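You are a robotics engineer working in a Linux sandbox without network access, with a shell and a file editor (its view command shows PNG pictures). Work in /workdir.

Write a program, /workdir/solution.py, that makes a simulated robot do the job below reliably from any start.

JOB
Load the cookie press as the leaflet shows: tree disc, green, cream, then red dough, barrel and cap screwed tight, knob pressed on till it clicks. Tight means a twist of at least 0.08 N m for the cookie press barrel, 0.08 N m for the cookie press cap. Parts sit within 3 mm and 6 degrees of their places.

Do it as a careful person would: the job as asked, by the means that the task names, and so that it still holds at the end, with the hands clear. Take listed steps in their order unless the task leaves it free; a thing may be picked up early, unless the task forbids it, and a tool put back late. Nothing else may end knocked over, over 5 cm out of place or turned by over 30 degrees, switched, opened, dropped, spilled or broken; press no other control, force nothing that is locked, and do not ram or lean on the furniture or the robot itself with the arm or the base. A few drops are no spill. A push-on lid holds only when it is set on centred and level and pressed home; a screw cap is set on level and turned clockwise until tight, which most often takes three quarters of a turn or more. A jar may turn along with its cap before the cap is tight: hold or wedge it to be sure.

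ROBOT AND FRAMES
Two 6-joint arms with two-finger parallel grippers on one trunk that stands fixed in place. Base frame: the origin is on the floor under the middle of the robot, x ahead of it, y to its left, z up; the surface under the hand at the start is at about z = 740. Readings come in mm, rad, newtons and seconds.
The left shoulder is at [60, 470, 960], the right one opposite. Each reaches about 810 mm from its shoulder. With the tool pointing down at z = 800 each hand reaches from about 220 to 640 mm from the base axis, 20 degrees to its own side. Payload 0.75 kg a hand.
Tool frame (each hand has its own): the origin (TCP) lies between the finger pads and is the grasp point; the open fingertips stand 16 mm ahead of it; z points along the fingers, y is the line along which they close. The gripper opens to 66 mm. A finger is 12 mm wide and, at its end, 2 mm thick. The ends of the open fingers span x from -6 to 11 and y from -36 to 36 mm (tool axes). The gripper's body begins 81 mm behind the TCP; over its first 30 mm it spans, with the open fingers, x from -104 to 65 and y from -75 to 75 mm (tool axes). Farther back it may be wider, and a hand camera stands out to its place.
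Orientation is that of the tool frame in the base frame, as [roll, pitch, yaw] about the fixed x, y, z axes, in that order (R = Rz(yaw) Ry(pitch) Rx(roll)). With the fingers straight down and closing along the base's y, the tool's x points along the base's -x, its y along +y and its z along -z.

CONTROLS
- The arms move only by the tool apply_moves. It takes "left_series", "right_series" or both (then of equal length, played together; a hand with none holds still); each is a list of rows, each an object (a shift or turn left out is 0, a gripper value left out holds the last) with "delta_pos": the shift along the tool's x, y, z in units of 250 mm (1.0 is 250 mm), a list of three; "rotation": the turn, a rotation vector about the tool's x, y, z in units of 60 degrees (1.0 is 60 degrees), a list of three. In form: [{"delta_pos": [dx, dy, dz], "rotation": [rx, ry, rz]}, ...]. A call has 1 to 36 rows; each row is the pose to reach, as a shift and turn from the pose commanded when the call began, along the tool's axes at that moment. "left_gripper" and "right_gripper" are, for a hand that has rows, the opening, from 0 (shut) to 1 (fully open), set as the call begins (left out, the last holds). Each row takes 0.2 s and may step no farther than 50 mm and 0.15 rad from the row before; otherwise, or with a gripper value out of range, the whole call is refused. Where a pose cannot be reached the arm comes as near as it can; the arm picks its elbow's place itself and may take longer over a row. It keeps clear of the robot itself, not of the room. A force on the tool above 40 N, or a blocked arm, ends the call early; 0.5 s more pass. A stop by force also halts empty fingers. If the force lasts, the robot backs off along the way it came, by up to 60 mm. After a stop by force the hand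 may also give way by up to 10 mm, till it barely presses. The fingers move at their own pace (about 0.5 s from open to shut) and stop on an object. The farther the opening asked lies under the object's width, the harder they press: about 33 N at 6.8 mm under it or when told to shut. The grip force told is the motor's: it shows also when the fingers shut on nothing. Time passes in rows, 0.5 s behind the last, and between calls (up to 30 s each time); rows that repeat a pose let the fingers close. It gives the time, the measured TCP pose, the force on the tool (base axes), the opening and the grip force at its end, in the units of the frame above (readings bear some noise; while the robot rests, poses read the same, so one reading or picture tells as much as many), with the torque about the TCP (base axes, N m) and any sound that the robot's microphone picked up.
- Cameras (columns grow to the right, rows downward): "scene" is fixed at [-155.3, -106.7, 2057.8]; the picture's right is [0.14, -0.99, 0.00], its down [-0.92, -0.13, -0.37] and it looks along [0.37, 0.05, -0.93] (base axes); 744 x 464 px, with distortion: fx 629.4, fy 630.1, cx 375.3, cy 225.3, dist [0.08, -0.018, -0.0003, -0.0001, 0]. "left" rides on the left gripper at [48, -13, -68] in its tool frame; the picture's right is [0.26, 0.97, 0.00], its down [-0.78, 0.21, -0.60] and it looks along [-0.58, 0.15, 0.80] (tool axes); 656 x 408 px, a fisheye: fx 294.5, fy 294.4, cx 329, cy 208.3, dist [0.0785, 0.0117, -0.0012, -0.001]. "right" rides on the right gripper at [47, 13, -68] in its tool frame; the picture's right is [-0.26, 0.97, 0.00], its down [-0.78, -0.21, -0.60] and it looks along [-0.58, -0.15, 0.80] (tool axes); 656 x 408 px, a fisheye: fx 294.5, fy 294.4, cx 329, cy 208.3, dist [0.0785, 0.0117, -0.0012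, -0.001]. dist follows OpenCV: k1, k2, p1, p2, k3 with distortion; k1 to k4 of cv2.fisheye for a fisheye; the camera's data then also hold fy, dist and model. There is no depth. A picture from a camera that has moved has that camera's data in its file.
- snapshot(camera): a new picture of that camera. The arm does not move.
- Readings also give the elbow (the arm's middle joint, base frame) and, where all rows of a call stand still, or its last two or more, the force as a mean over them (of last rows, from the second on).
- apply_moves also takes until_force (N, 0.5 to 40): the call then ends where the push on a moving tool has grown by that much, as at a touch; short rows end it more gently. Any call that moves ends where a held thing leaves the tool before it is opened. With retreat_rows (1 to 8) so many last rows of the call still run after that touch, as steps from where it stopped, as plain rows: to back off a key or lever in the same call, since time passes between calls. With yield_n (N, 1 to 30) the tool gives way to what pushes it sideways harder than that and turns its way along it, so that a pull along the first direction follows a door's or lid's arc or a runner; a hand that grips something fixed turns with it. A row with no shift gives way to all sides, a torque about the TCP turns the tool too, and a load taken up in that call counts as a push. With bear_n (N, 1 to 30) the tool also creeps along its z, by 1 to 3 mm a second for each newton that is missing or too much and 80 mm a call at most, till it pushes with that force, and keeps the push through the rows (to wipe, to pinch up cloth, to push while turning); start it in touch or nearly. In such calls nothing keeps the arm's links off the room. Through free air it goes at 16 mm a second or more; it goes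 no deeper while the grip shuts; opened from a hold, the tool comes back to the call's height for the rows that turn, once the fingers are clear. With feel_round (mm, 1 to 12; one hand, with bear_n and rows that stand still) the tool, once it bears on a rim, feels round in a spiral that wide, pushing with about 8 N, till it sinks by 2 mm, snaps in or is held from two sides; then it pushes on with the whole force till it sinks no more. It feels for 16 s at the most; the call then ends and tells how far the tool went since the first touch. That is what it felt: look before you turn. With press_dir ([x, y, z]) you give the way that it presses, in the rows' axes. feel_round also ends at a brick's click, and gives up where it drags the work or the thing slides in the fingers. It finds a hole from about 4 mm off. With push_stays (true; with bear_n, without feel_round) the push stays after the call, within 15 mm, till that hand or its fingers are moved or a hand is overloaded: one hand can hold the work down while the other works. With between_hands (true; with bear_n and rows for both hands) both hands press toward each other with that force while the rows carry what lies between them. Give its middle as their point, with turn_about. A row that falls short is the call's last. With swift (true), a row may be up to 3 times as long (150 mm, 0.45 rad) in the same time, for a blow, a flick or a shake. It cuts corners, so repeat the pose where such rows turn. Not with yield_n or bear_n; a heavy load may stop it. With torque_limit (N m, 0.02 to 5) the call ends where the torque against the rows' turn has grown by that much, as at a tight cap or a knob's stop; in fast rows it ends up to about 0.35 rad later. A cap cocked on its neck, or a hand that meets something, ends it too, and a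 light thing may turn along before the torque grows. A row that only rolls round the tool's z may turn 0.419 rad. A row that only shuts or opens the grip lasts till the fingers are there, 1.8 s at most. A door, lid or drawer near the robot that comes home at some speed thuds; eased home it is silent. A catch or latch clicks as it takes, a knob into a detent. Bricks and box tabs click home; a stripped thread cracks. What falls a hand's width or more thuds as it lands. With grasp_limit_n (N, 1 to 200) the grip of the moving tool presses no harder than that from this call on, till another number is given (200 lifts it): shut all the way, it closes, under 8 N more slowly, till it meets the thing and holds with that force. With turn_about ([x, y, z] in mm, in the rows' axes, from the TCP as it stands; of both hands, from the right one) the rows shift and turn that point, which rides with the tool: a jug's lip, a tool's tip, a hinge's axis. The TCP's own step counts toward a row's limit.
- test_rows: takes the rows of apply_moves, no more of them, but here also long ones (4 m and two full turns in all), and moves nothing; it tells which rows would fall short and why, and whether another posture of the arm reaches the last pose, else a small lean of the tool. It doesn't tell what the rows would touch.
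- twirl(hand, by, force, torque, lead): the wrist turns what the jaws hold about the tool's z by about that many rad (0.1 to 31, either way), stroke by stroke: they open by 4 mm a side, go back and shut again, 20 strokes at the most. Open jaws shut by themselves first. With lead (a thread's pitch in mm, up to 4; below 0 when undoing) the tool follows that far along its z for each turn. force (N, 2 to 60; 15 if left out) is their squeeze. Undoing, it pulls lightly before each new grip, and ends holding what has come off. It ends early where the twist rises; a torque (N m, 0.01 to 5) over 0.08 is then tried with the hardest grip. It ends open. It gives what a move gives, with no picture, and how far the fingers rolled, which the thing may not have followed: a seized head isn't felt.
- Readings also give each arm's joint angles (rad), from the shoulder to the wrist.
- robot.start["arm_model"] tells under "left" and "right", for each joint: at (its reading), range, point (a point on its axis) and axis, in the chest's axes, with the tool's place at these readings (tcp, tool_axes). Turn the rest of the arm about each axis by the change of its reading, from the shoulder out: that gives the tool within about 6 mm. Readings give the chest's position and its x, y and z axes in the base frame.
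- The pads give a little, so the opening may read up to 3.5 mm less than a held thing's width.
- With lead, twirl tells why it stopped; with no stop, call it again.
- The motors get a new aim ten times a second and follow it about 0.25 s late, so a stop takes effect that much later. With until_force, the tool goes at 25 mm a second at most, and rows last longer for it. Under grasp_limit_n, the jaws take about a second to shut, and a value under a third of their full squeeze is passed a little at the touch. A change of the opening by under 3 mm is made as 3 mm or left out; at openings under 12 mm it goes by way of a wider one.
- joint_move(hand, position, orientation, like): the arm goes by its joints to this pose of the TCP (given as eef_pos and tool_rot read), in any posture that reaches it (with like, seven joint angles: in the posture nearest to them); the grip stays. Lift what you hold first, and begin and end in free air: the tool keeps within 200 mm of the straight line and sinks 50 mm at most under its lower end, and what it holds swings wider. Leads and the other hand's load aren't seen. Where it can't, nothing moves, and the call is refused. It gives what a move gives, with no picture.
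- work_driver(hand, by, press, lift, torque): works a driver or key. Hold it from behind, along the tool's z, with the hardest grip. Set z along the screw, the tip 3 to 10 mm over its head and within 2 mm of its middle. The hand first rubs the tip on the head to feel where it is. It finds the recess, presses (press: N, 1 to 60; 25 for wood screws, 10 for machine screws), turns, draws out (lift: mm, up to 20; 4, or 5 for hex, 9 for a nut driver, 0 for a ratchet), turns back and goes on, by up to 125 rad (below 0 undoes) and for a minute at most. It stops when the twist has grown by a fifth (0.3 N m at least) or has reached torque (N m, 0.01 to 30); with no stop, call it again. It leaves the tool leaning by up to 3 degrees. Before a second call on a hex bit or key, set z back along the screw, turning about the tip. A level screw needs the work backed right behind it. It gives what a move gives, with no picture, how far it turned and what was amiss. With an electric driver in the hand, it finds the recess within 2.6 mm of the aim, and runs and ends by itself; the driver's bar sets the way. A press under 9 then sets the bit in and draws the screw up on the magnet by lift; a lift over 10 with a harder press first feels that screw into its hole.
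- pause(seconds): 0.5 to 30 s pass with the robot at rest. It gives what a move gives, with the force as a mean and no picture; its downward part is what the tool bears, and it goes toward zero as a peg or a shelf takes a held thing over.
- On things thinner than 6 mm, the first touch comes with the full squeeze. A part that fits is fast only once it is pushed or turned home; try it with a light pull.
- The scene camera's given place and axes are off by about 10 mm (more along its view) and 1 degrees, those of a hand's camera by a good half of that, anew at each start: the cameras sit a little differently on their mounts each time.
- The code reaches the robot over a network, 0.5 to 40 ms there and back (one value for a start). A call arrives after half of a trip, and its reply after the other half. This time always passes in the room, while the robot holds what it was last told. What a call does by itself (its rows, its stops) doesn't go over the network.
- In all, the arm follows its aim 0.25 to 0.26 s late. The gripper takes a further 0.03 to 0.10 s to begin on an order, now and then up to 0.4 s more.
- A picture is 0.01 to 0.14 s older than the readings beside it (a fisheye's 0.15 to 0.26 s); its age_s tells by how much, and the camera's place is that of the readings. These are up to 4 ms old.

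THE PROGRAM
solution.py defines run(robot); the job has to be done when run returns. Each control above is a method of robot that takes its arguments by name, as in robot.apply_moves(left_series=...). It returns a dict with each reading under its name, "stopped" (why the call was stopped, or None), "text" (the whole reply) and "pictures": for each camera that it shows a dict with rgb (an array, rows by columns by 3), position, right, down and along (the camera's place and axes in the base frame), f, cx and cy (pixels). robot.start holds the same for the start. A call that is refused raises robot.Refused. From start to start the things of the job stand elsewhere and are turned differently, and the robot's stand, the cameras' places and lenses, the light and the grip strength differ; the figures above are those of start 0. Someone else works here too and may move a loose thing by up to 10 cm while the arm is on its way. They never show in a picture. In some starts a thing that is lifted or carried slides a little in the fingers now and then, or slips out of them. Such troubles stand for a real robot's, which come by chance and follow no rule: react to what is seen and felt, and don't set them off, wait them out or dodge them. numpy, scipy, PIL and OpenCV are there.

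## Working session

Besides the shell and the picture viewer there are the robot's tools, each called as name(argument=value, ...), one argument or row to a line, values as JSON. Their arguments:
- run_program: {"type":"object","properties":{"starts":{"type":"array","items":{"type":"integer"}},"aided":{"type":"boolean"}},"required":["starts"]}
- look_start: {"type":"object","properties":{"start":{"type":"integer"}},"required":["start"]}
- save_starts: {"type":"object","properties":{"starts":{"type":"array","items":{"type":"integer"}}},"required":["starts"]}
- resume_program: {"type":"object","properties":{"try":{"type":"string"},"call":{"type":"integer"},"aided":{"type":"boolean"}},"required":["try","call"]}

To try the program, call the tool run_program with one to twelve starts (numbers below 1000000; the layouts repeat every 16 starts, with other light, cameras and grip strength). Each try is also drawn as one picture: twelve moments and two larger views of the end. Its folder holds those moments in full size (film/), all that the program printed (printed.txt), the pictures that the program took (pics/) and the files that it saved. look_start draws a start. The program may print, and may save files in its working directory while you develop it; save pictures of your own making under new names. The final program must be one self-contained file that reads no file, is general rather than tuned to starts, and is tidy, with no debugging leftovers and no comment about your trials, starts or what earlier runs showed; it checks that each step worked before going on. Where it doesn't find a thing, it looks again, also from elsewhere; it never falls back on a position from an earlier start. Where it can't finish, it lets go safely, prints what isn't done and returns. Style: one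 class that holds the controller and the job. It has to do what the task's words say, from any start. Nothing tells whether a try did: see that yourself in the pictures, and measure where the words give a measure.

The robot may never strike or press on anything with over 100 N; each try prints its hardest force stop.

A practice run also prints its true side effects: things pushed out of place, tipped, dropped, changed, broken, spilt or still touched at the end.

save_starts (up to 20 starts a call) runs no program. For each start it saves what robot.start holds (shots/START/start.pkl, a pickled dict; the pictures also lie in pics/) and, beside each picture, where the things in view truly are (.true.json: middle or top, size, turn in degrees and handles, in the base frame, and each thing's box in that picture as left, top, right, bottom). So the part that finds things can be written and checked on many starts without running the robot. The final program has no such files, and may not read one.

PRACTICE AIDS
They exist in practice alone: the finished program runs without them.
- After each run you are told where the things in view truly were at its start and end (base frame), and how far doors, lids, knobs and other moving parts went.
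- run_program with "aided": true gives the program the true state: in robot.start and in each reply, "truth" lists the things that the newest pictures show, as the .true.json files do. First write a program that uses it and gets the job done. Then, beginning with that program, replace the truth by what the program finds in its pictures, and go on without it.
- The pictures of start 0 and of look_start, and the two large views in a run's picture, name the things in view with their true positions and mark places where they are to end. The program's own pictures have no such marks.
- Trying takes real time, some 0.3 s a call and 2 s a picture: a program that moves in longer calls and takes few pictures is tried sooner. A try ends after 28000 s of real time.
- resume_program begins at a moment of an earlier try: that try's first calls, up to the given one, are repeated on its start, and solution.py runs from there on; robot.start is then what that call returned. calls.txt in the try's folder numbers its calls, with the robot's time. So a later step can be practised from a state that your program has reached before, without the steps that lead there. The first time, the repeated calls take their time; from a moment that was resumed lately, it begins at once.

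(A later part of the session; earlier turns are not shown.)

```bash
cd /workdir; ls -R runs/002_start0 | head -80; cat runs/002_start0/calls.txt; head -c 5000 runs/002_start0/printed.txt; grep -E "MOVE|eef_pos|tool_rot" runs/002_start0/printed.txt | head -120
```

```text
runs/002_start0:
calls.txt
film
film.png
pics
printed.txt
solution.py

runs/002_start0/film:
00_0s.png
01_5s.png
02_5s.png
03_11s.png
04_11s.png
05_17s.png
06_17s.png
07_23s.png
08_23s.png
09_26s.png
10_26s.png
11_26s.png

runs/002_start0/pics:
000_left.json
000_left.png
000_right.json
000_right.png
000_scene.json
000_scene.png
005_left.json
005_left.png
007_left.json
007_left.png
011_left.json
011_left.png
013_left.json
013_left.png
015_left.json
015_left.png
018_left.json
018_left.png
020_right.json
020_right.png
024_right.json
024_right.png
027_right.json
027_right.png
028_scene.json
028_scene.png
1 2.6 s apply_moves
2 5.3 s apply_moves
3 6.4 s apply_moves
4 6.5 s snapshot
5 8.0 s apply_moves
6 8.0 s snapshot
7 9.5 s apply_moves
8 11.4 s apply_moves
9 11.4 s snapshot
10 12.8 s apply_moves
11 12.8 s snapshot
12 14.7 s apply_moves
13 14.8 s snapshot
14 16.7 s apply_moves
15 16.7 s snapshot
16 19.2 s apply_moves
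17 19.2 s snapshot
18 20.8 s apply_moves
19 22.7 s apply_moves
20 22.7 s snapshot
21 24.8 s apply_moves
22 26.4 s apply_moves
23 26.4 s snapshot
24 26.4 s snapshot
25 26.4 s test_rows
/workdir/runs/002_start0 3.13.15 (main, Aug  5 2026, 12:25:43) [GCC 15.3.0] ['Refused', 'start']
dict_keys(['stopped', 'text', 'time_s', 'left_eef_pos', 'left_tool_rot', 'left_wrist_force', 'left_wrist_torque', 'left_width', 'left_grip_force', 'left_joint angles', 'left_elbow', 'right_eef_pos', 'right_tool_rot', 'right_wrist_force', 'right_wrist_torque', 'right_width', 'right_grip_force', 'right_joint angles', 'right_elbow', 'chest position', 'chest axes', 'truth', 'pictures', 'arm_model'])
[{'name': 'cookie press foot', 'centre': [456.0, 66.0, 764.0], 'size': [68.0, 68.0, 28.0], 'yaw': 44.0, 'tilt': 0, 'foot_top_z': [750.0, 778.0]}, {'name': 'tree disc', 'centre': [284.0, 237.0, 761.0], 'size': [46.0, 46.0, 3.0], 'yaw': -50.0, 'tilt': 0, 'foot_top_z': [760.0, 763.0]}, {'name': 'chilled green dough', 'centre': [286.0, -287.0, 764.0], 'size': [37.0, 36.0, 28.0], 'yaw': 69.0, 'tilt': 0, 'foot_top_z': [750.0, 778.0]}, {'name': 'chilled cream dough', 'centre': [223.0, -379.0, 764.0], 'size': [37.0, 36.0, 28.0], 'yaw': 76.0, 'tilt': 0, 'foot_top_z': [750.0, 778.0]}, {'name': 'chilled red dough', 'centre': [367.0, -135.0, 764.0], 'size': [37.0, 36.0, 28.0], 'yaw': -33.0, 'tilt': 0, 'foot_top_z': [750.0, 778.0]}, {'name': 'cookie press plunger', 'centre': [502.0, -222.0, 800.0], 'size': [39.0, 38.0, 100.0], 'yaw': -163.0, 'tilt': 0, 'foot_top_z': [750.0, 850.0]}, {'name': 'cookie press barrel', 'centre': [499.0, 208.0, 772.0], 'size': [46.0, 45.0, 125.0], 'yaw': 123.0, 'tilt': 90, 'foot_top_z': [750.0, 795.0]}, {'name': 'cookie press cap', 'centre': [447.0, -356.0, 763.0], 'size': [55.0, 55.0, 26.0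], 'yaw': 107.0, 'tilt': 0, 'foot_top_z': [750.0, 776.0]}, {'name': 'cookie press knob', 'centre': [405.0, 321.0, 764.0], 'size': [40.0, 40.0, 29.0], 'yaw': -21.0, 'tilt': 0, 'foot_top_z': [750.0, 779.0]}, {'name': 'flower disc', 'centre': [285.0, 152.0, 761.0], 'size': [46.0, 46.0, 3.0], 'yaw': -50.0, 'tilt': 0, 'foot_top_z': [760.0, 763.0]}, {'name': 'blue work board', 'centre': [356.0, -7.0, 750.0], 'size': [800.0, 330.0, 20.0], 'yaw': -90.0, 'tilt': 0, 'foot_top_z': [740.0, 760.0]}, {'name': 'star disc', 'centre': [283.0, 322.0, 761.0], 'size': [46.0, 46.0, 3.0], 'yaw': -50.0, 'tilt': 0, 'foot_top_z': [760.0, 763.0]}]
MOVE right [330, -300, 1000] 8 real 1.885451078414917 []
time_s: 2.6
left_eef_pos: [308.0, 173.6, 1059.8]
left_tool_rot: [3.129, -0.009, 3.138]
left_wrist_force: [2.3, -3.6, 2.3]
left_mean force: [2.56, -3.16, 2.71]
left_wrist_torque: [0.2, 0.07, 0.01]
left_width: 65.9
left_grip_force: 0.1
left_joint angles: [0.874, 0.101, 0.0, 1.445, 0.0, 1.611, 0.869]
left_elbow: [117.0, 401.0, 1251.9]
right_eef_pos: [328.5, -298.0, 999.2]
right_tool_rot: [-3.14, -0.013, 3.14]
right_wrist_force: [9.0, 4.8, 3.1]
right_mean force: [8.05, 5.04, 2.25]
right_wrist_torque: [-0.25, 0.21, -0.01]
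right_width: 65.9
right_grip_force: 0.1
right_joint angles: [0.565, -0.103, 0.0, 1.894, 0.007, 1.361, 0.565]
right_elbow: [84.0, -454.9, 1265.1]
right joints allow a turn about the tool's z of: [2.443, -3.491]
chest position: [-0.0, -0.1, 959.9]
chest axes: [[1.0, 0.0, 0.0], [0.0, 1.0, 0.0], [0.0, 0.0, 1.0]]
MOVE left [456, 66, 900] 9 real 1.9590613842010498 []
time_s: 5.3
left_eef_pos: [455.4, 65.2, 901.1]
left_tool_rot: [3.141, 0.0, -3.136]
left_wrist_force: [-12.8, 13.8, -2.0]
left_mean force: [-12.27, 12.12, -2.1]
left_wrist_torque: [-0.17, -0.25, 0.01]
left_width: 65.9
left_grip_force: 0.1
left_joint angles: [0.798, 0.857, 0.0, 0.749, 0.0, 1.536, 0.801]
left_elbow: [245.8, 279.8, 1111.0]
right_eef_pos: [328.2, -298.1, 999.1]
right_tool_rot: [3.142, -0.013, 3.14]
right_wrist_force: [8.0, 5.8, 1.5]
right_mean force: [7.47, 5.11, 2.14]
right_wrist_torque: [-0.21, 0.2, 0.0]
right_width: 65.9
right_grip_force: 0.0
right_joint angles: [0.565, -0.103, 0.0, 1.895, 0.007, 1.361, 0.565]
right_elbow: [84.0, -454.9, 1265.1]
left joints allow a turn about the tool's z of: [3.84, -2.269]
chest position: [-0.0, -0.1, 959.9]
chest axes: [[1.0, 0.0, 0.0], [0.0, 1.0, 0.0], [0.0, 0.0, 1.0]]
MOVE left [456, 66, 900] 1 real 1.3694446086883545 []
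time_s: 6.4
left_eef_pos: [455.5, 65.3, 900.6]
left_tool_rot: [3.141, 0.0, 3.138]
left_wrist_force: [-12.6, 11.7, -2.0]
left_mean force: [-12.41, 12.56, -1.58]
left_wrist_torque: [-0.05, -0.13, -0.01]
left_width: 65.9
left_grip_force: 0.0
left_joint angles: [0.798, 0.859, 0.0, 0.747, 0.002, 1.538, 0.792]
left_elbow: [245.8, 279.8, 1111.0]
right_eef_pos: [328.1, -298.2, 999.1]
right_tool_rot: [3.142, -0.013, 3.14]
right_wrist_force: [6.1, 4.4, 0.9]
right_mean force: [7.24, 4.88, 1.57]
right_wrist_torque: [-0.22, 0.18, -0.01]
right_width: 65.9
right_grip_force: 0.2
right_joint angles: [0.565, -0.103, 0.0, 1.895, 0.007, 1.361, 0.564]
right_elbow: [84.0, -454.9, 1265.1]
left joints allow a turn about the tool's z of: [3.84, -2.269]
chest position: [-0.0, -0.1, 959.9]
chest axes: [[1.0, 0.0, 0.0], [0.0, 1.0, 0.0], [0.0, 0.0, 1.0]]
taken dict_keys(['stopped', 'text', 'taken', 'truth', 'pictures']) [{'name': 'cookiedict_keys(['stopped', 'text', 'time_s', 'left_eef_pos', 'left_tool_rot', 'left_wrist_force', 'left_wrist_torque', 'left_width', 'left_grip_force', 'left_joint angles', 'left_elbow', 'right_eef_pos', 'right_tool_rot', 'right_wrist_force', 'right_wrist_torque', 'right_width', 'right_grip_force', 'right_joint angles', 'right_elbow', 'chest position', 'chest axes', 'truth', 'pictures', 'arm_model'])
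MOVE right [330, -300, 1000] 8 real 1.885451078414917 []
left_eef_pos: [308.0, 173.6, 1059.8]
left_tool_rot: [3.129, -0.009, 3.138]
right_eef_pos: [328.5, -298.0, 999.2]
right_tool_rot: [-3.14, -0.013, 3.14]
MOVE left [456, 66, 900] 9 real 1.9590613842010498 []
left_eef_pos: [455.4, 65.2, 901.1]
left_tool_rot: [3.141, 0.0, -3.136]
right_eef_pos: [328.2, -298.1, 999.1]
right_tool_rot: [3.142, -0.013, 3.14]
MOVE left [456, 66, 900] 1 real 1.3694446086883545 []
left_eef_pos: [455.5, 65.3, 900.6]
left_tool_rot: [3.141, 0.0, 3.138]
right_eef_pos: [328.1, -298.2, 999.1]
right_tool_rot: [3.142, -0.013, 3.14]
MOVE left [456, 66, 820] 3 real 1.0876286029815674 []
left_eef_pos: [458.3, 61.8, 822.0]
left_tool_rot: [-3.137, 0.004, 3.136]
right_eef_pos: [328.1, -298.2, 999.0]
right_tool_rot: [3.142, -0.013, 3.14]
MOVE left [456, 66, 900] 3 real 1.112853765487671 []
left_eef_pos: [451.3, 71.3, 880.4]
left_tool_rot: [3.117, -0.024, 3.14]
right_eef_pos: [328.0, -298.3, 999.0]
right_tool_rot: [3.142, -0.013, 3.14]
MOVE left [499, 208, 880] 5 real 1.384770393371582 []
left_eef_pos: [500.2, 207.3, 883.5]
left_tool_rot: [-3.128, -0.002, -3.131]
right_eef_pos: [328.2, -298.3, 999.2]
right_tool_rot: [3.142, -0.013, 3.14]
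MOVE left [499, 208, 830] 2 real 0.9190273284912109 []
left_eef_pos: [500.7, 208.5, 847.0]
left_tool_rot: [-3.122, 0.022, 3.14]
right_eef_pos: [328.2, -298.3, 999.2]
right_tool_rot: [3.142, -0.013, 3.14]
MOVE left [405, 321, 830] 5 real 1.5406603813171387 []
left_eef_pos: [406.1, 318.9, 820.1]
left_tool_rot: [3.138, -0.014, 3.138]
right_eef_pos: [328.1, -298.4, 999.2]
right_tool_rot: [3.142, -0.013, 3.14]
MOVE left [284, 237, 810] 5 real 1.464444637298584 []
left_eef_pos: [284.9, 239.3, 812.6]
left_tool_rot: [3.129, 0.007, -3.136]
right_eef_pos: [328.1, -298.4, 999.3]
right_tool_rot: [3.142, -0.011, 3.14]
MOVE right [447, -356, 820] 8 real 1.8234212398529053 []
left_eef_pos: [284.7, 239.4, 812.7]
left_tool_rot: [3.129, 0.007, -3.136]
right_eef_pos: [446.5, -354.4, 823.4]
right_tool_rot: [3.129, -0.004, -3.14]
MOVE right [447, -356, 900] 3 real 1.1241650581359863 []
left_eef_pos: [284.6, 239.5, 812.7]
left_tool_rot: [3.129, 0.007, -3.138]
right_eef_pos: [444.7, -358.2, 889.6]
right_tool_rot: [-3.138, -0.01, -3.138]
MOVE right [502, -222, 900] 5 real 1.3848903179168701 []
left_eef_pos: [284.4, 239.6, 812.8]
left_tool_rot: [3.131, 0.007, -3.138]
right_eef_pos: [506.1, -221.8, 909.6]
right_tool_rot: [3.138, 0.021, 3.136]
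MOVE right [367, -135, 900] 6 real 1.472151517868042 []
left_eef_pos: [284.4, 239.6, 812.9]
left_tool_rot: [3.131, 0.007, -3.138]
right_eef_pos: [365.6, -136.8, 891.4]
right_tool_rot: [-3.122, -0.005, -3.135]
MOVE right [367, -135, 820] 3 real 1.0774486064910889 []
left_eef_pos: [284.2, 239.7, 812.8]
left_tool_rot: [3.131, 0.007, -3.138]
right_eef_pos: [370.4, -130.6, 833.2]
right_tool_rot: [3.124, 0.016, 3.136]
```

View /workdir/runs/002_start0/film.png

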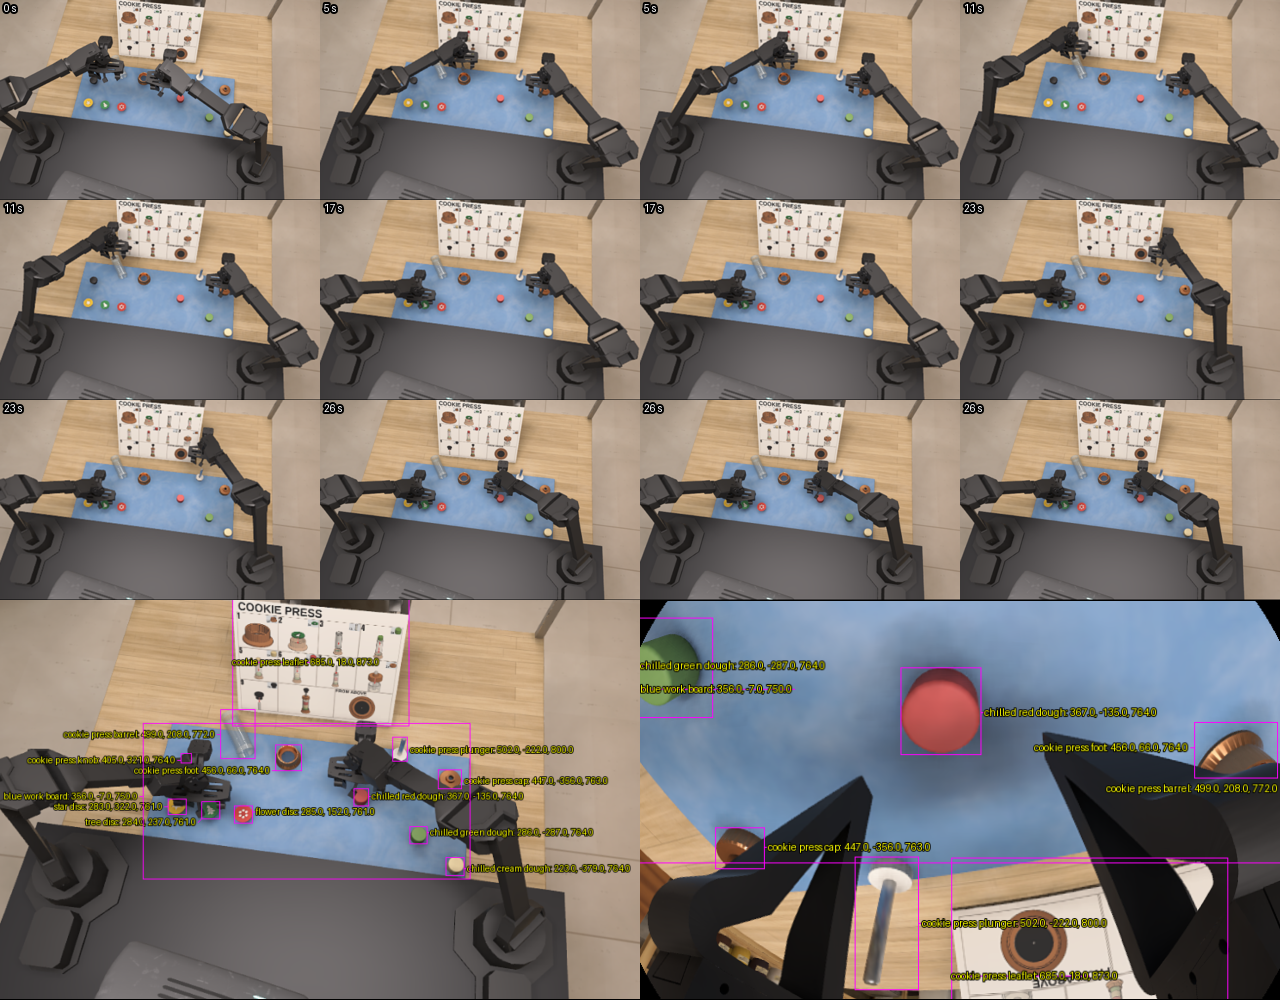

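```bash
cd /workdir; mkdir -p tools; cat > tools/mont.py <<'E'
import sys
from PIL import Image, ImageDraw
def mont(files,out,cols=2,scale=1.0,crop=None):
    ims=[Image.open(f).convert('RGB') for f in files]
    if crop: ims=[i.crop(crop) for i in ims]
    ims=[i.resize((int(i.width*scale),int(i.height*scale)),Image.LANCZOS) for i in ims]
    w=max(i.width for i in ims);h=max(i.height for i in ims)
    W=Image.new('RGB',(w*min(cols,len(ims)),h*((len(ims)+cols-1)//cols)))
    for k,i in enumerate(ims):
        ImageDraw.Draw(i).text((3,3),files[k].split('/')[-1],fill=(255,255,0))
        W.paste(i,(w*(k%cols),h*(k//cols)))
    W.save(out)
if __name__=='__main__':
    import argparse
    a=argparse.ArgumentParser(); a.add_argument('files',nargs='+'); a.add_argument('-o',default='/tmp/a.png'); a.add_argument('-c',type=int,default=2); a.add_argument('-s',type=float,default=1); a.add_argument('--crop',default=None)
    a=a.parse_args(); mont(a.files,a.o,a.c,a.s,tuple(map(int,a.crop.split(','))) if a.crop else None)
E
cd runs/002_start0/pics; python3 ../../../tools/mont.py 007_left.png 011_left.png 013_left.png 015_left.png 018_left.png 020_right.png 024_right.png 005_left.png -s 1.1
```

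```text
(no output)
```

View /tmp/a.png

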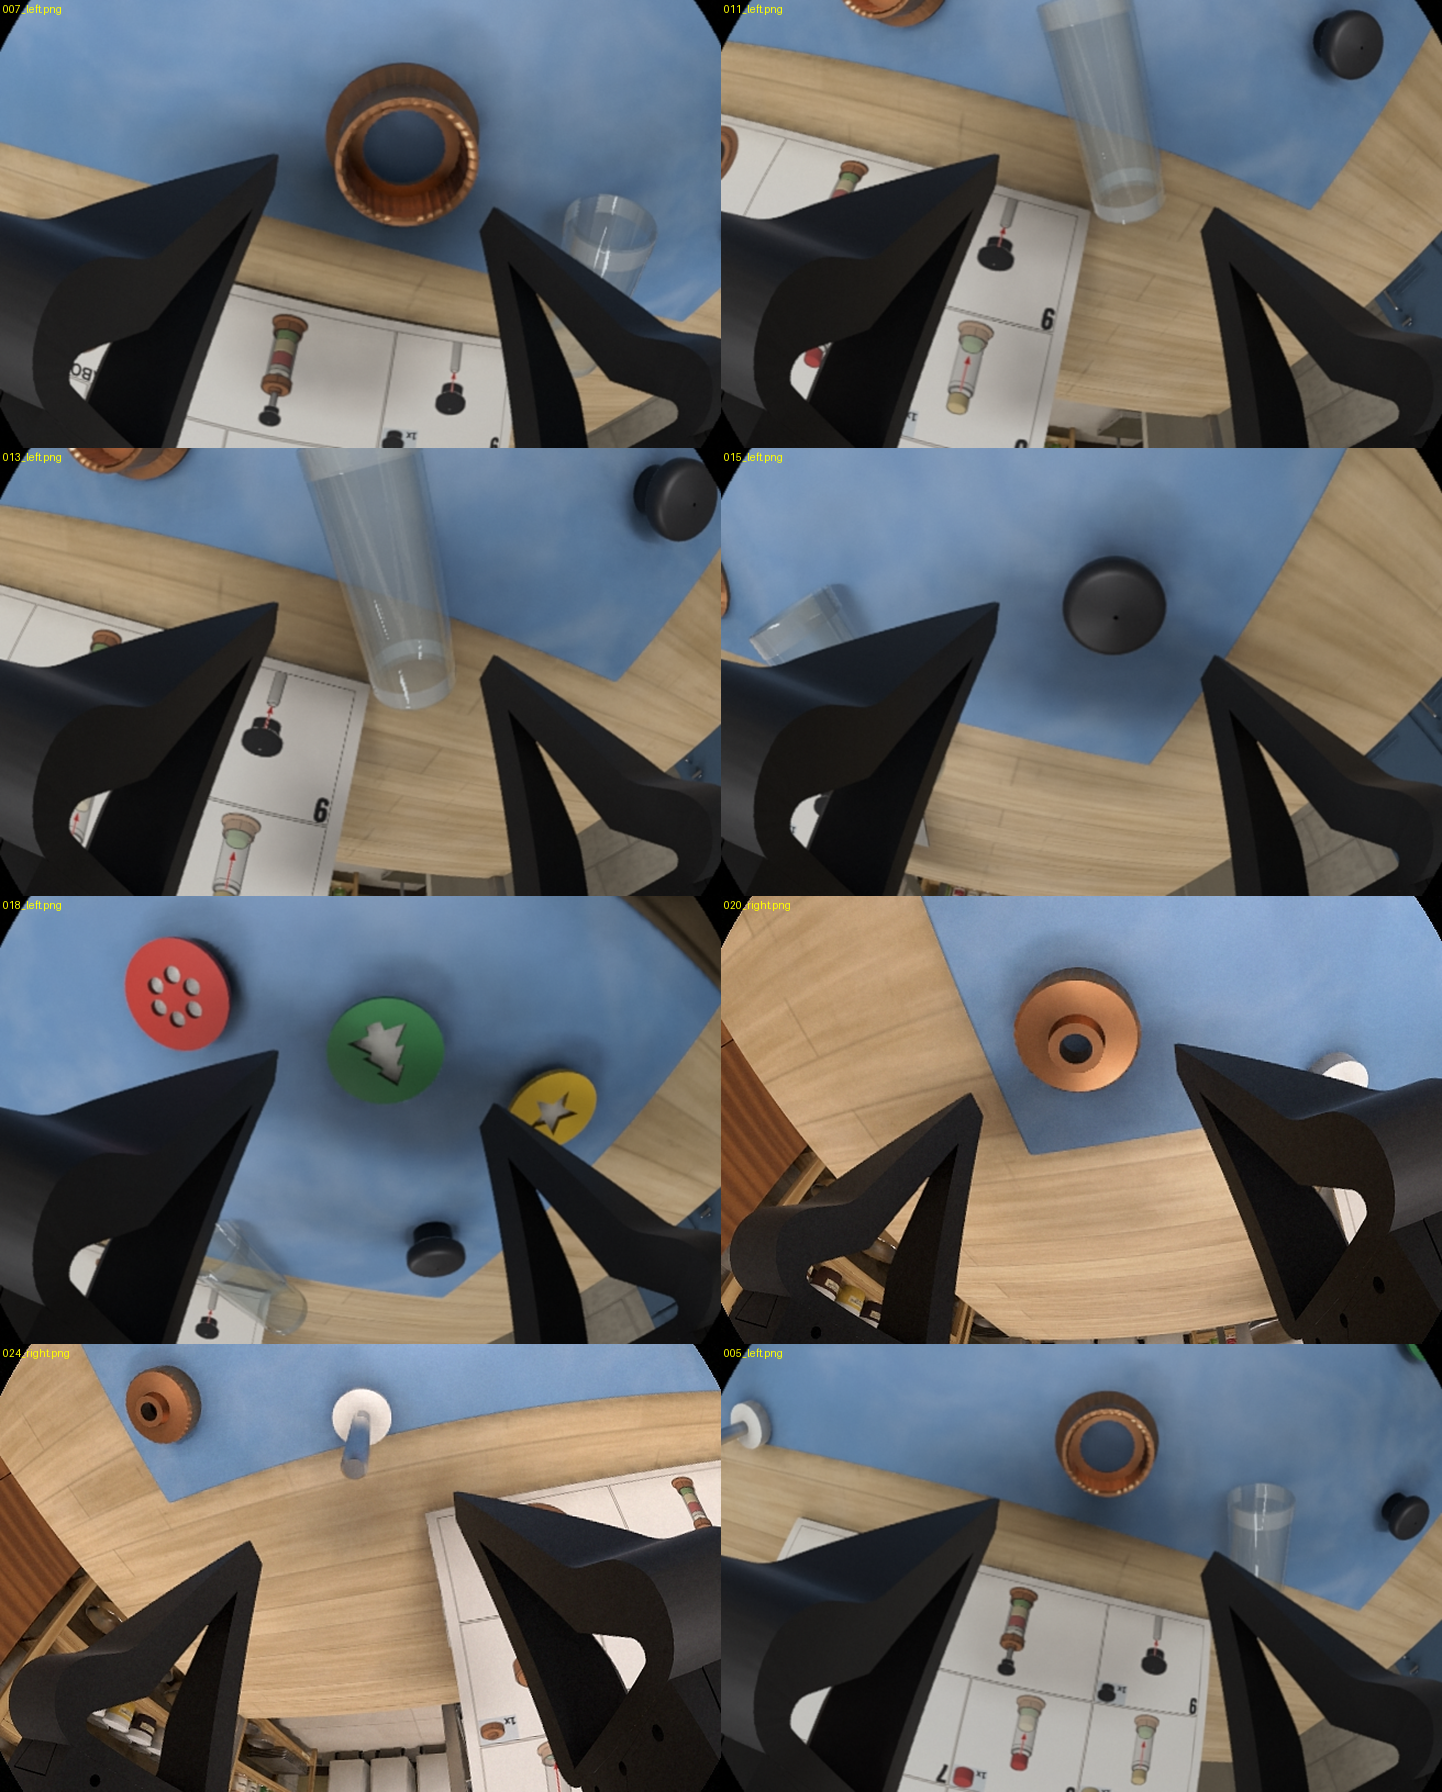

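```bash
cd /workdir; cat > /tmp/am.py <<'E'
import pickle,numpy as np
from scipy.spatial.transform import Rotation as Rot
np.set_printoptions(precision=3,suppress=True,linewidth=150)
for s in [0,3,6,11]:
  d=pickle.load(open(f'shots/{s}/start.pkl','rb'))
  for h in ['left','right']:
    m=d['arm_model'][h]
    P=np.array(m['point']);A=np.array(m['axis']);q=np.array(m['at'])
    tcp=np.array(m['tcp']);R=np.array(m['tool_axes']).T
    # undo to zero
    P=P.copy();A=A.copy()
    for j in range(7):
        if j==2: continue
        a=A[j]/np.linalg.norm(A[j]); Rj=Rot.from_rotvec(-q[j]*a).as_matrix()
        for k in range(j+1,7):
            P[k]=P[j]+Rj@(P[k]-P[j]);A[k]=Rj@A[k]
        tcp=P[j]+Rj@(tcp-P[j]);R=Rj@R
    if s==0: print(s,h,'\n',np.c_[P,A],'\n',tcp,'\n',R)
    else: print(s,h,P[3],P[5],tcp)
    p=d['pictures'][h]; Rt=Rot.from_euler('xyz',d[h+'_tool_rot']).as_matrix()
    print('  cam',Rt.T@(p['position']-d[h+'_eef_pos']),Rt.T@p['right'],Rt.T@p['along'],p['f'],p['fy'],p['cx'],p['cy'],p['dist'])
E
python3 /tmp/am.py
```

```text
0 left 
 [[ 60.    470.    -48.      0.      0.     -1.   ]
 [ 60.    470.      0.     -0.      1.      0.   ]
 [ 60.    470.      0.      0.      0.      0.   ]
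 [119.529 470.028 299.967  -0.      1.     -0.   ]
 [119.487 470.012 500.01    0.      0.     -1.   ]
 [119.465 469.966 600.     -0.      1.     -0.   ]
 [119.438 469.991 704.712   0.     -0.     -1.   ]] 
 [119.393 470.008 799.722] 
 [[ 1.     0.001 -0.001]
 [-0.001  1.     0.   ]
 [ 0.001  0.     1.   ]]
  cam [ 47.473 -11.109 -68.321] [0.255 0.967 0.001] [-0.578  0.151  0.802] 294.5 294.4 329.0 208.3 [ 0.079  0.012 -0.001 -0.001]
0 right 
 [[  60.    -470.     -48.1      0.       0.       1.   ]
 [  60.    -470.       0.       0.       1.       0.   ]
 [  60.    -470.       0.       0.       0.       0.   ]
 [ 119.557 -470.017  299.955    0.       1.       0.   ]
 [ 119.553 -469.993  499.957    0.       0.       1.   ]
 [ 119.604 -470.024  599.975    0.       1.      -0.   ]
 [ 119.66  -469.993  704.687    0.      -0.       1.   ]] 
 [ 119.601 -469.937  799.696] 
 [[ 1.    -0.001 -0.001]
 [ 0.001  1.    -0.   ]
 [ 0.001  0.     1.   ]]
  cam [ 46.834  11.607 -68.325] [-0.257  0.966 -0.   ] [-0.577 -0.153  0.802] 294.5 294.4 329.0 208.3 [ 0.079  0.012 -0.001 -0.001]
3 left [119.537 470.037 300.033] [119.512 470.015 600.055] [119.412 469.943 799.882]
  cam [ 47.738 -13.624 -68.33 ] [0.256 0.967 0.001] [-0.577  0.152  0.802] 294.5 294.4 329.0 208.3 [ 0.079  0.012 -0.001 -0.001]
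3 right [ 119.513 -469.964  300.029] [ 119.508 -470.081  600.052] [ 119.386 -470.076  799.776]
  cam [ 48.067  13.351 -67.973] [-0.256  0.967 -0.001] [-0.578 -0.153  0.802] 294.5 294.4 329.0 208.3 [ 0.079  0.012 -0.001 -0.001]
6 left [119.574 470.039 300.035] [119.645 470.024 600.002] [119.582 469.954 799.731]
  cam [ 46.866 -14.276 -68.213] [ 0.256  0.967 -0.   ] [-0.578  0.153  0.802] 294.5 294.4 329.0 208.3 [ 0.079  0.012 -0.001 -0.001]
6 right [ 119.605 -469.993  300.043] [ 119.699 -470.028  599.977] [ 119.554 -470.047  799.644]
  cam [ 48.429  13.128 -68.272] [-0.258  0.966  0.   ] [-0.577 -0.154  0.802] 294.5 294.4 329.0 208.3 [ 0.079  0.012 -0.001 -0.001]
11 left [119.531 470.055 299.984] [119.477 469.97  600.004] [119.387 469.956 799.827]
  cam [ 48.097 -11.415 -68.419] [0.257 0.966 0.002] [-0.577  0.152  0.803] 294.5 294.4 329.0 208.3 [ 0.079  0.012 -0.001 -0.001]
11 right [ 119.592 -470.004  300.009] [ 119.546 -469.993  599.975] [ 119.508 -469.989  799.707]
  cam [ 46.561  12.48  -67.968] [-0.255  0.967  0.001] [-0.578 -0.153  0.802] 294.5 294.4 329.0 208.3 [ 0.079  0.012 -0.001 -0.001]
```

save_starts(
  starts=[16,18,29,30,31,47],
)

```text
shots/16: start.pkl, pics/000_scene.true.json, pics/000_right.true.json, pics/000_left.true.json
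shots/18: start.pkl, pics/000_scene.true.json, pics/000_right.true.json, pics/000_left.true.json
shots/29: start.pkl, pics/000_scene.true.json, pics/000_right.true.json, pics/000_left.true.json
shots/30: start.pkl, pics/000_scene.true.json, pics/000_right.true.json, pics/000_left.true.json
shots/31: start.pkl, pics/000_scene.true.json, pics/000_right.true.json, pics/000_left.true.json
shots/47: start.pkl, pics/000_scene.true.json, pics/000_right.true.json, pics/000_left.true.json
```

```bash
cd /workdir; cat > /tmp/tab2.py <<'E'
import json,pickle,numpy as np
for s in [0,16,2,18,13,29,14,30,15,31,47]:
    T={}
    for c in ['scene','left','right']:
        for t in json.load(open(f'shots/{s}/pics/000_{c}.true.json'))['things']:
            T[t['name']]=t
    d=pickle.load(open(f'shots/{s}/start.pkl','rb'))
    print(s,[(n.split()[-2][:3]+n.split()[-1][:4],[int(x) for x in t['centre']],t['tilt']) for n,t in sorted(T.items()) if 'dough' in n or 'foot' in n or 'barrel' in n or 'board' in n], d['left_eef_pos'],d['pictures']['scene']['position'])
E
python3 /tmp/tab2.py; python3 tools/mont.py shots/{0,16,2,18,31,47}/pics/000_scene.png -s 0.9;  python3 tools/mont.py shots/{1,2,3,4,5,6,7,8}/pics/000_{left,right}.png -s 0.6 -c 4 -o /tmp/b.png
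```

```text
0 [('worboar', [356, -7, 750], 0), ('credoug', [223, -379, 764], 0), ('gredoug', [286, -287, 764], 0), ('reddoug', [367, -135, 764], 0), ('prebarr', [499, 208, 772], 90), ('prefoot', [456, 66, 764], 0)] [308.1, 173.5, 1060.0] [-155.3 -106.7 2057.8]
16 [('worboar', [356, -7, 750], 0), ('credoug', [223, -379, 764], 0), ('gredoug', [286, -287, 764], 0), ('reddoug', [367, -135, 764], 0), ('prebarr', [499, 208, 772], 90), ('prefoot', [456, 66, 764], 0)] [314.0, 162.6, 1048.3] [  19.   190.3 2097.9]
2 [('worboar', [400, 67, 750], 0), ('credoug', [433, -201, 764], 0), ('gredoug', [430, -345, 760], 26), ('reddoug', [239, -252, 764], 0), ('prebarr', [534, 161, 772], 90), ('prefoot', [488, 27, 764], 0)] [368.2, 197.4, 1031.2] [ 167.6 -206.8 1796.8]
18 [('worboar', [400, 67, 750], 0), ('credoug', [433, -201, 764], 0), ('gredoug', [430, -345, 760], 26), ('reddoug', [239, -252, 764], 0), ('prebarr', [534, 161, 772], 90), ('prefoot', [488, 27, 764], 0)] [308.6, 172.8, 1053.3] [ 346.6 -696.3 1491.2]
13 [('worboar', [402, 55, 750], 0), ('credoug', [321, -330, 764], 0), ('gredoug', [267, -125, 764], 0), ('reddoug', [402, -355, 760], 31), ('prebarr', [550, 98, 772], 90), ('prefoot', [362, 20, 764], 0)] [326.3, 135.1, 1032.5] [  82.4 -324.8 2101.4]
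29 [('worboar', [402, 55, 750], 0), ('credoug', [321, -330, 764], 0), ('gredoug', [267, -125, 764], 0), ('reddoug', [402, -355, 760], 31), ('prebarr', [550, 98, 772], 90), ('prefoot', [362, 20, 764], 0)] [334.1, 113.6, 1045.0] [ 113.4 -350.9 2099.9]
14 [('worboar', [452, -6, 750], 0), ('credoug', [417, -180, 764], 0), ('gredoug', [479, -221, 764], 0), ('reddoug', [276, -167, 760], 28), ('prebarr', [547, 242, 772], 90), ('prefoot', [401, -5, 764], 0)] [260.4, 125.6, 1085.9] [ 141.9 -198.  1789.4]
30 [('worboar', [452, -6, 750], 0), ('credoug', [417, -180, 764], 0), ('gredoug', [479, -221, 764], 0), ('reddoug', [276, -167, 760], 28), ('prebarr', [547, 242, 772], 90), ('prefoot', [401, -5, 764], 0)] [372.5, 186.8, 1004.0] [ 147.3  196.8 1791.8]
15 [('worboar', [405, 50, 750], 0), ('credoug', [376, -65, 764], 0), ('gredoug', [283, 82, 764], 0), ('reddoug', [210, -142, 758], 90), ('prebarr', [525, 206, 772], 90), ('prefoot', [394, 41, 764], 0)] [407.3, 346.7, 997.0] [ 189.9   42.7 1786.1]
31 [('worboar', [405, 50, 750], 0), ('credoug', [376, -65, 764], 0), ('gredoug', [283, 82, 764], 0), ('reddoug', [210, -141, 758], 90), ('prebarr', [525, 206, 772], 90), ('prefoot', [394, 41, 764], 0)] [411.1, 294.6, 1009.4] [ -14.4  202.7 1727.7]
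47 [('worboar', [405, 50, 750], 0), ('credoug', [376, -65, 764], 0), ('gredoug', [283, 82, 764], 0), ('reddoug', [210, -142, 758], 90), ('prebarr', [525, 206, 772], 90), ('prefoot', [394, 41, 764], 0)] [386.2, 252.1, 1044.1] [ 198.8   45.6 1787.6]
```

View /tmp/a.png

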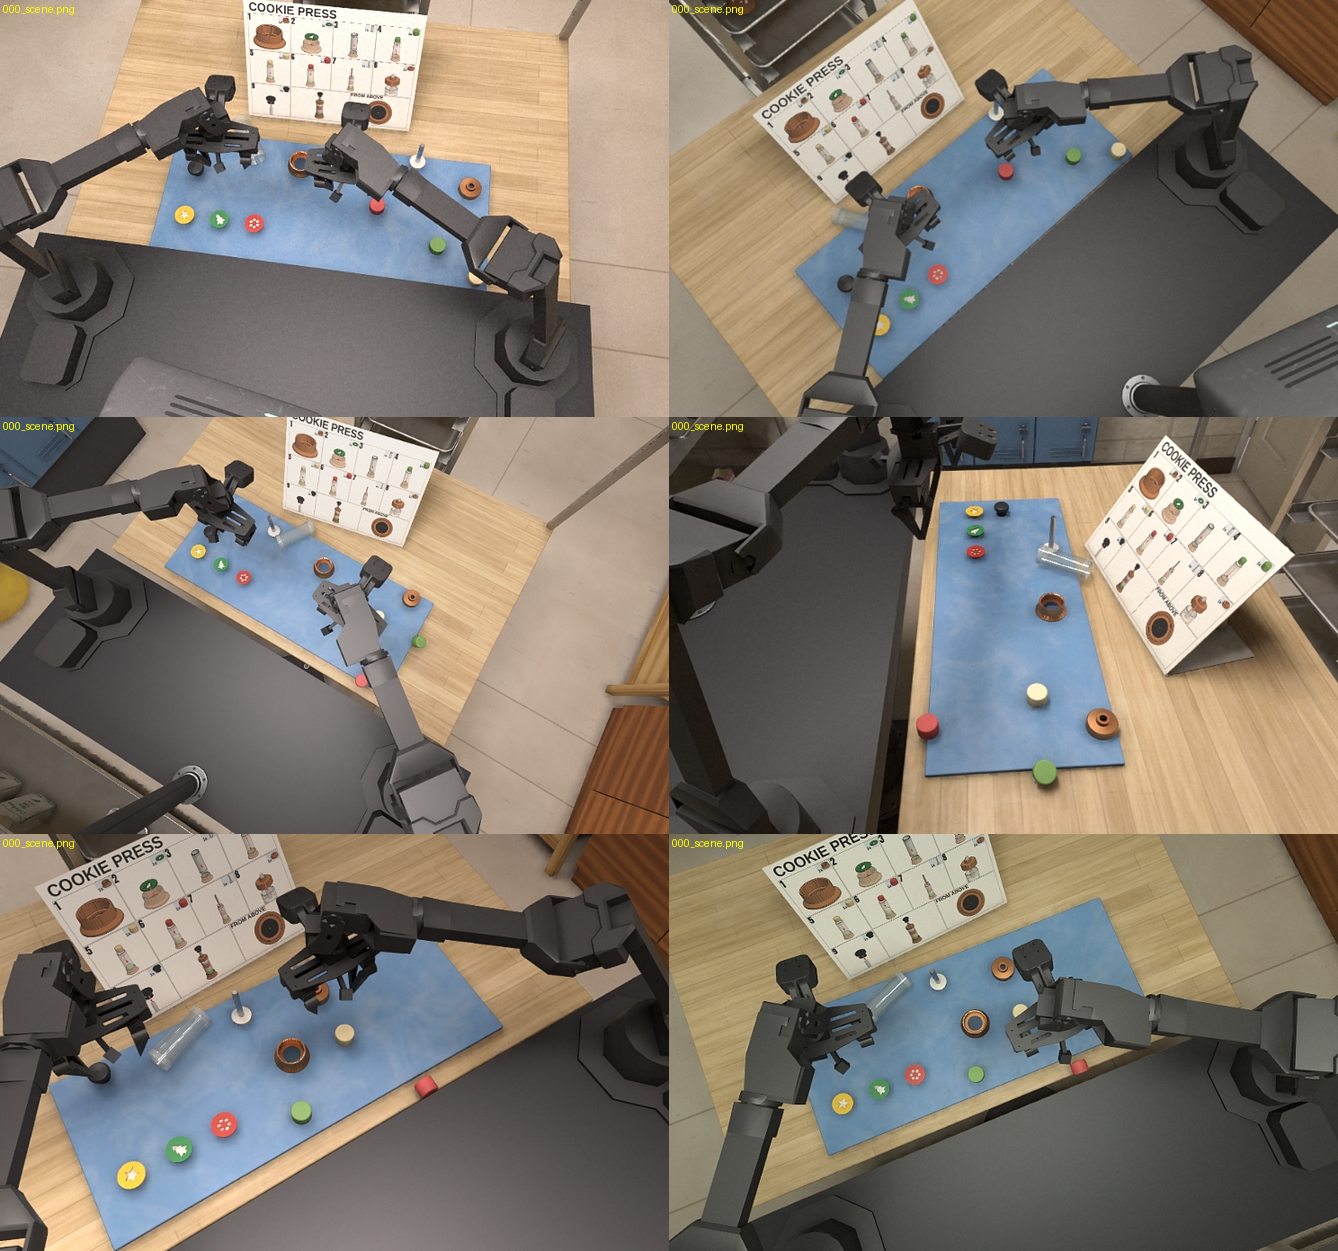

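View /tmp/b.png

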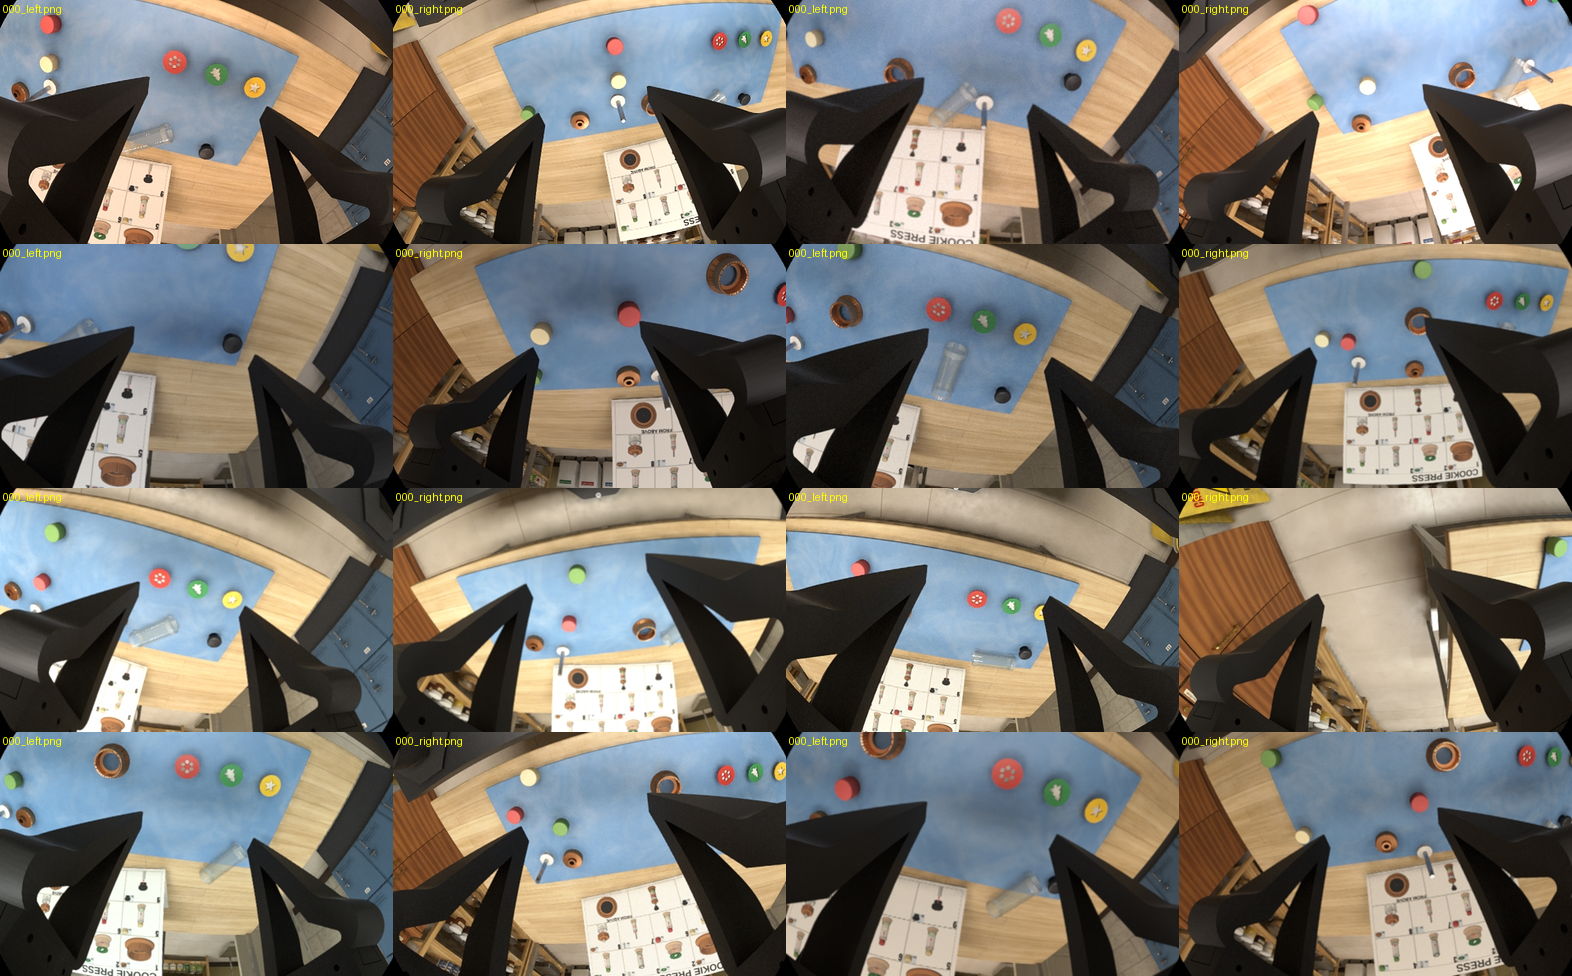

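```bash
cd /workdir; cat > kin.py <<'E'
import numpy as np
from scipy.spatial.transform import Rotation as Rot
SIDE={'left':-1.0,'right':1.0}
LO=np.array([-3.054,-1.815,0.035,-3.054,-1.8326,-3.054]); HI=np.array([3.054,1.2217,3.1067,3.054,2.199,3.054])
def rz(a): c,s=np.cos(a),np.sin(a); return np.array([[c,-s,0],[s,c,0],[0,0,1.]])
def ry(a): c,s=np.cos(a),np.sin(a); return np.array([[c,0,s],[0,1.,0],[-s,0,c]])
def rx(a): c,s=np.cos(a),np.sin(a); return np.array([[1.,0,0],[0,c,-s],[0,s,c]])
def fk(h,q,full=False):
    s=SIDE[h]; S=np.array([60,-470*s,960.])
    R1=rz(s*q[0]); R2=R1@ry(q[1]); E=S+R2@[59.55,0,300]; R3=R2@ry(q[2]); W=E+R3@[0,0,300]
    R4=R3@rz(s*q[3]); R5=R4@ry(q[4]); R=R5@rz(s*q[5]); p=W+R@[0,0,199.8]
    if full:
        ax=np.array([s*R1[:,2],R1[:,1],R1[:,1],s*R3[:,2],R4[:,1],s*R[:,2]]); pt=np.array([S,S,E,W,W,W])
        J=np.vstack([np.cross(ax,p-pt).T,ax.T])
        return p,R,J
    return p,R
def ik(h,p,R,like=None):
    s=SIDE[h]; S=np.array([60,-470*s,960.]); w=p-R[:,2]*199.8-S
    q0=s*np.arctan2(w[1],w[0]); r=np.hypot(w[0],w[1]); d=np.hypot(r,w[2]); a=np.hypot(59.55,300); off=np.arctan2(59.55,300)
    c=(d*d-a*a-300**2)/(2*a*300)
    if abs(c)>1: return None
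    b=np.arccos(c); q2=b+off
    q1=np.arctan2(r,w[2])-np.arctan2(300*np.sin(b),a+300*np.cos(b))-off
    M=(rz(s*q0)@ry(q1+q2)).T@R
    q4=np.arccos(np.clip(M[2,2],-1,1)); q3=np.arctan2(M[1,2],M[0,2]); q5=np.arctan2(M[2,1],-M[2,0])
    wr=lambda x:(x+np.pi)%(2*np.pi)-np.pi
    c=[np.array([q0,q1,q2,s*q3,q4,s*q5]),np.array([q0,q1,q2,wr(s*q3+np.pi),-q4,wr(s*q5+np.pi)])]
    if like is None: like=np.array([0,0,0,0,1,0.])
    return min(c,key=lambda q:np.abs(q-like)[3:].sum())
def q6(r,h): return np.delete(np.array(r[h+'_joint angles'],float),2)
def pose(r,h): return np.array(r[h+'_eef_pos'],float), Rot.from_euler('xyz',r[h+'_tool_rot']).as_matrix()
def down(yaw=0): return rz(yaw)@np.diag([-1.,1,-1])
def tool(az,tilt,roll=0):
    "tool leaning by tilt so that the fingers point toward azimuth az; roll 0: camera below/near side, pi: camera above"
    return rz(az)@ry(-tilt)@np.diag([-1.,1,-1])@rz(roll)
E
cat > exp.py <<'E'
import numpy as np,pickle
from kin import *
class X:
    def __init__(s,robot):
        s.robot=robot; s.r=robot.start; s.cmd={h:pose(s.r,h) for h in SIDE}; s.log=[]; s.shots=[]
    def jm(s,h,p,R,like=None):
        kw={} if like is None else dict(like=list(np.insert(like,2,0)))
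        s.r=s.robot.joint_move(hand=h,position=list(map(float,p)),orientation=list(Rot.from_matrix(R).as_euler('xyz')),**kw)
        s.cmd[h]=(np.array(p,float),R); s.rec(h,'jm')
    def rec(s,h,tag): s.log.append((h,tag,s.cmd[h],{k:v for k,v in s.r.items() if k not in('pictures','arm_model')}))
    def path(s,h,poses,grip=None,hold=0,tag='',**kw):
        poses=list(poses)+[poses[-1]]*hold
        for i in range(0,len(poses),36):
            p0,R0=s.cmd[h]; ch=poses[i:i+36]
            rows=[dict(delta_pos=list(R0.T@(p-p0)/250),rotation=list(Rot.from_matrix(R0.T@R).as_rotvec()/np.radians(60))) for p,R in ch]
            a={h+'_series':rows}
            if grip is not None: a[h+'_gripper']=grip
            s.r=s.robot.apply_moves(**a,**kw); s.cmd[h]=ch[-1]
            if s.r['stopped']: print('STOP',s.r['stopped']); break
        s.rec(h,tag)
    def move(s,h,p,R=None,step=30,**kw):
        p0,R0=s.cmd[h]; R=R0 if R is None else R
        d=np.array(p,float)-p0; w=Rot.from_matrix(R0.T@R).as_rotvec()
        n=int(max(1,np.ceil(np.linalg.norm(d)/step),np.ceil(np.linalg.norm(w)/0.12)))
        s.path(h,[(p0+d*(i+1)/n,R0@Rot.from_rotvec(w*(i+1)/n).as_matrix()) for i in range(n)],**kw)
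    def jmove(s,h,q,**kw):
        q0=ik(h,*s.cmd[h],like=q6(s.r,h)); n=int(max(1,np.ceil(np.abs(q-q0).sum()/0.1)))
        s.path(h,[fk(h,q0+(q-q0)*(i+1)/n) for i in range(n)],**kw)
    def snap(s,h,tag=''):
        r=s.robot.snapshot(camera=h); s.shots.append(dict(cam=h,tag=tag,pic=r['pictures'][h],truth=r.get('truth'),r={k:v for k,v in s.r.items() if k not in('pictures','arm_model')})); return r['pictures'][h]
    def save(s): pickle.dump(dict(log=s.log,shots=s.shots),open('data.pkl','wb'))
E
cat > solution.py <<'E'
import sys; sys.path.insert(0,'/workdir')
from exp import *
def run(robot):
    x=X(robot)
    try:
        x.jm('right',[330,-300,1000],down(0))
        x.jm('left',[380,100,950],down(-0.5))
        print(x.r['text'])
        h='left'
        q0=ik(h,*x.cmd[h])
        rng=np.random.default_rng(0)
        # staircase on all joints
        for a in [0.01,0.02,0.03,0.04,0.05,0.06,0.08,0.06,0.05,0.04,0.03,0.02,0.01,0,-0.01,-0.02,-0.04,-0.06,-0.04,-0.02,0]:
            x.jmove(h,q0+a*np.array([1,0.7,-1,1,1,1]),tag='stair')
        x.r=robot.pause(seconds=1); x.rec(h,'pause')
        x.r=robot.pause(seconds=5); x.rec(h,'pause')
        for i in range(25):
            x.jmove(h,q0+rng.uniform(-.05,.05,6),tag='rand',hold=i%2*2)
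        # side views
        def look(h,c,az,tilt,dist,tag):
            R=tool(az,tilt,np.pi); p=np.array(c)-R[:,2]*dist
            x.jm(h,p+[0,0,60],R); x.move(h,p,hold=2); x.snap(h,tag); x.move(h,p+[0,0,80])
        look('left',[456,66,785],-0.8,0.9,45,'foot')
        look('left',[405,321,785],-0.3,0.8,40,'knob')
        look('left',[284,237,785],-0.8,0.6,35,'disc')
        look('left',[499,208,790],-0.9,0.7,60,'barrel')
        x.jm('left',[330,300,1000],down(0))
        look('right',[447,-356,785],0.2,0.8,45,'cap')
        look('right',[502,-222,815],0.5,1.0,55,'plunger')
        look('right',[367,-135,785],0.9,0.8,35,'red')
        for y in (-100,):
            R=tool(0.4,1.0,np.pi); x.jm('right',[560,y,930],R); x.snap('right','leaflet')
        x.jm('right',[330,-300,1000],down(0))
        R=tool(-0.4,1.0,np.pi); x.jm('left',[570,80,940],R); x.snap('left','leaflet')
    finally: x.save()
E
```

```text
(no output)
```

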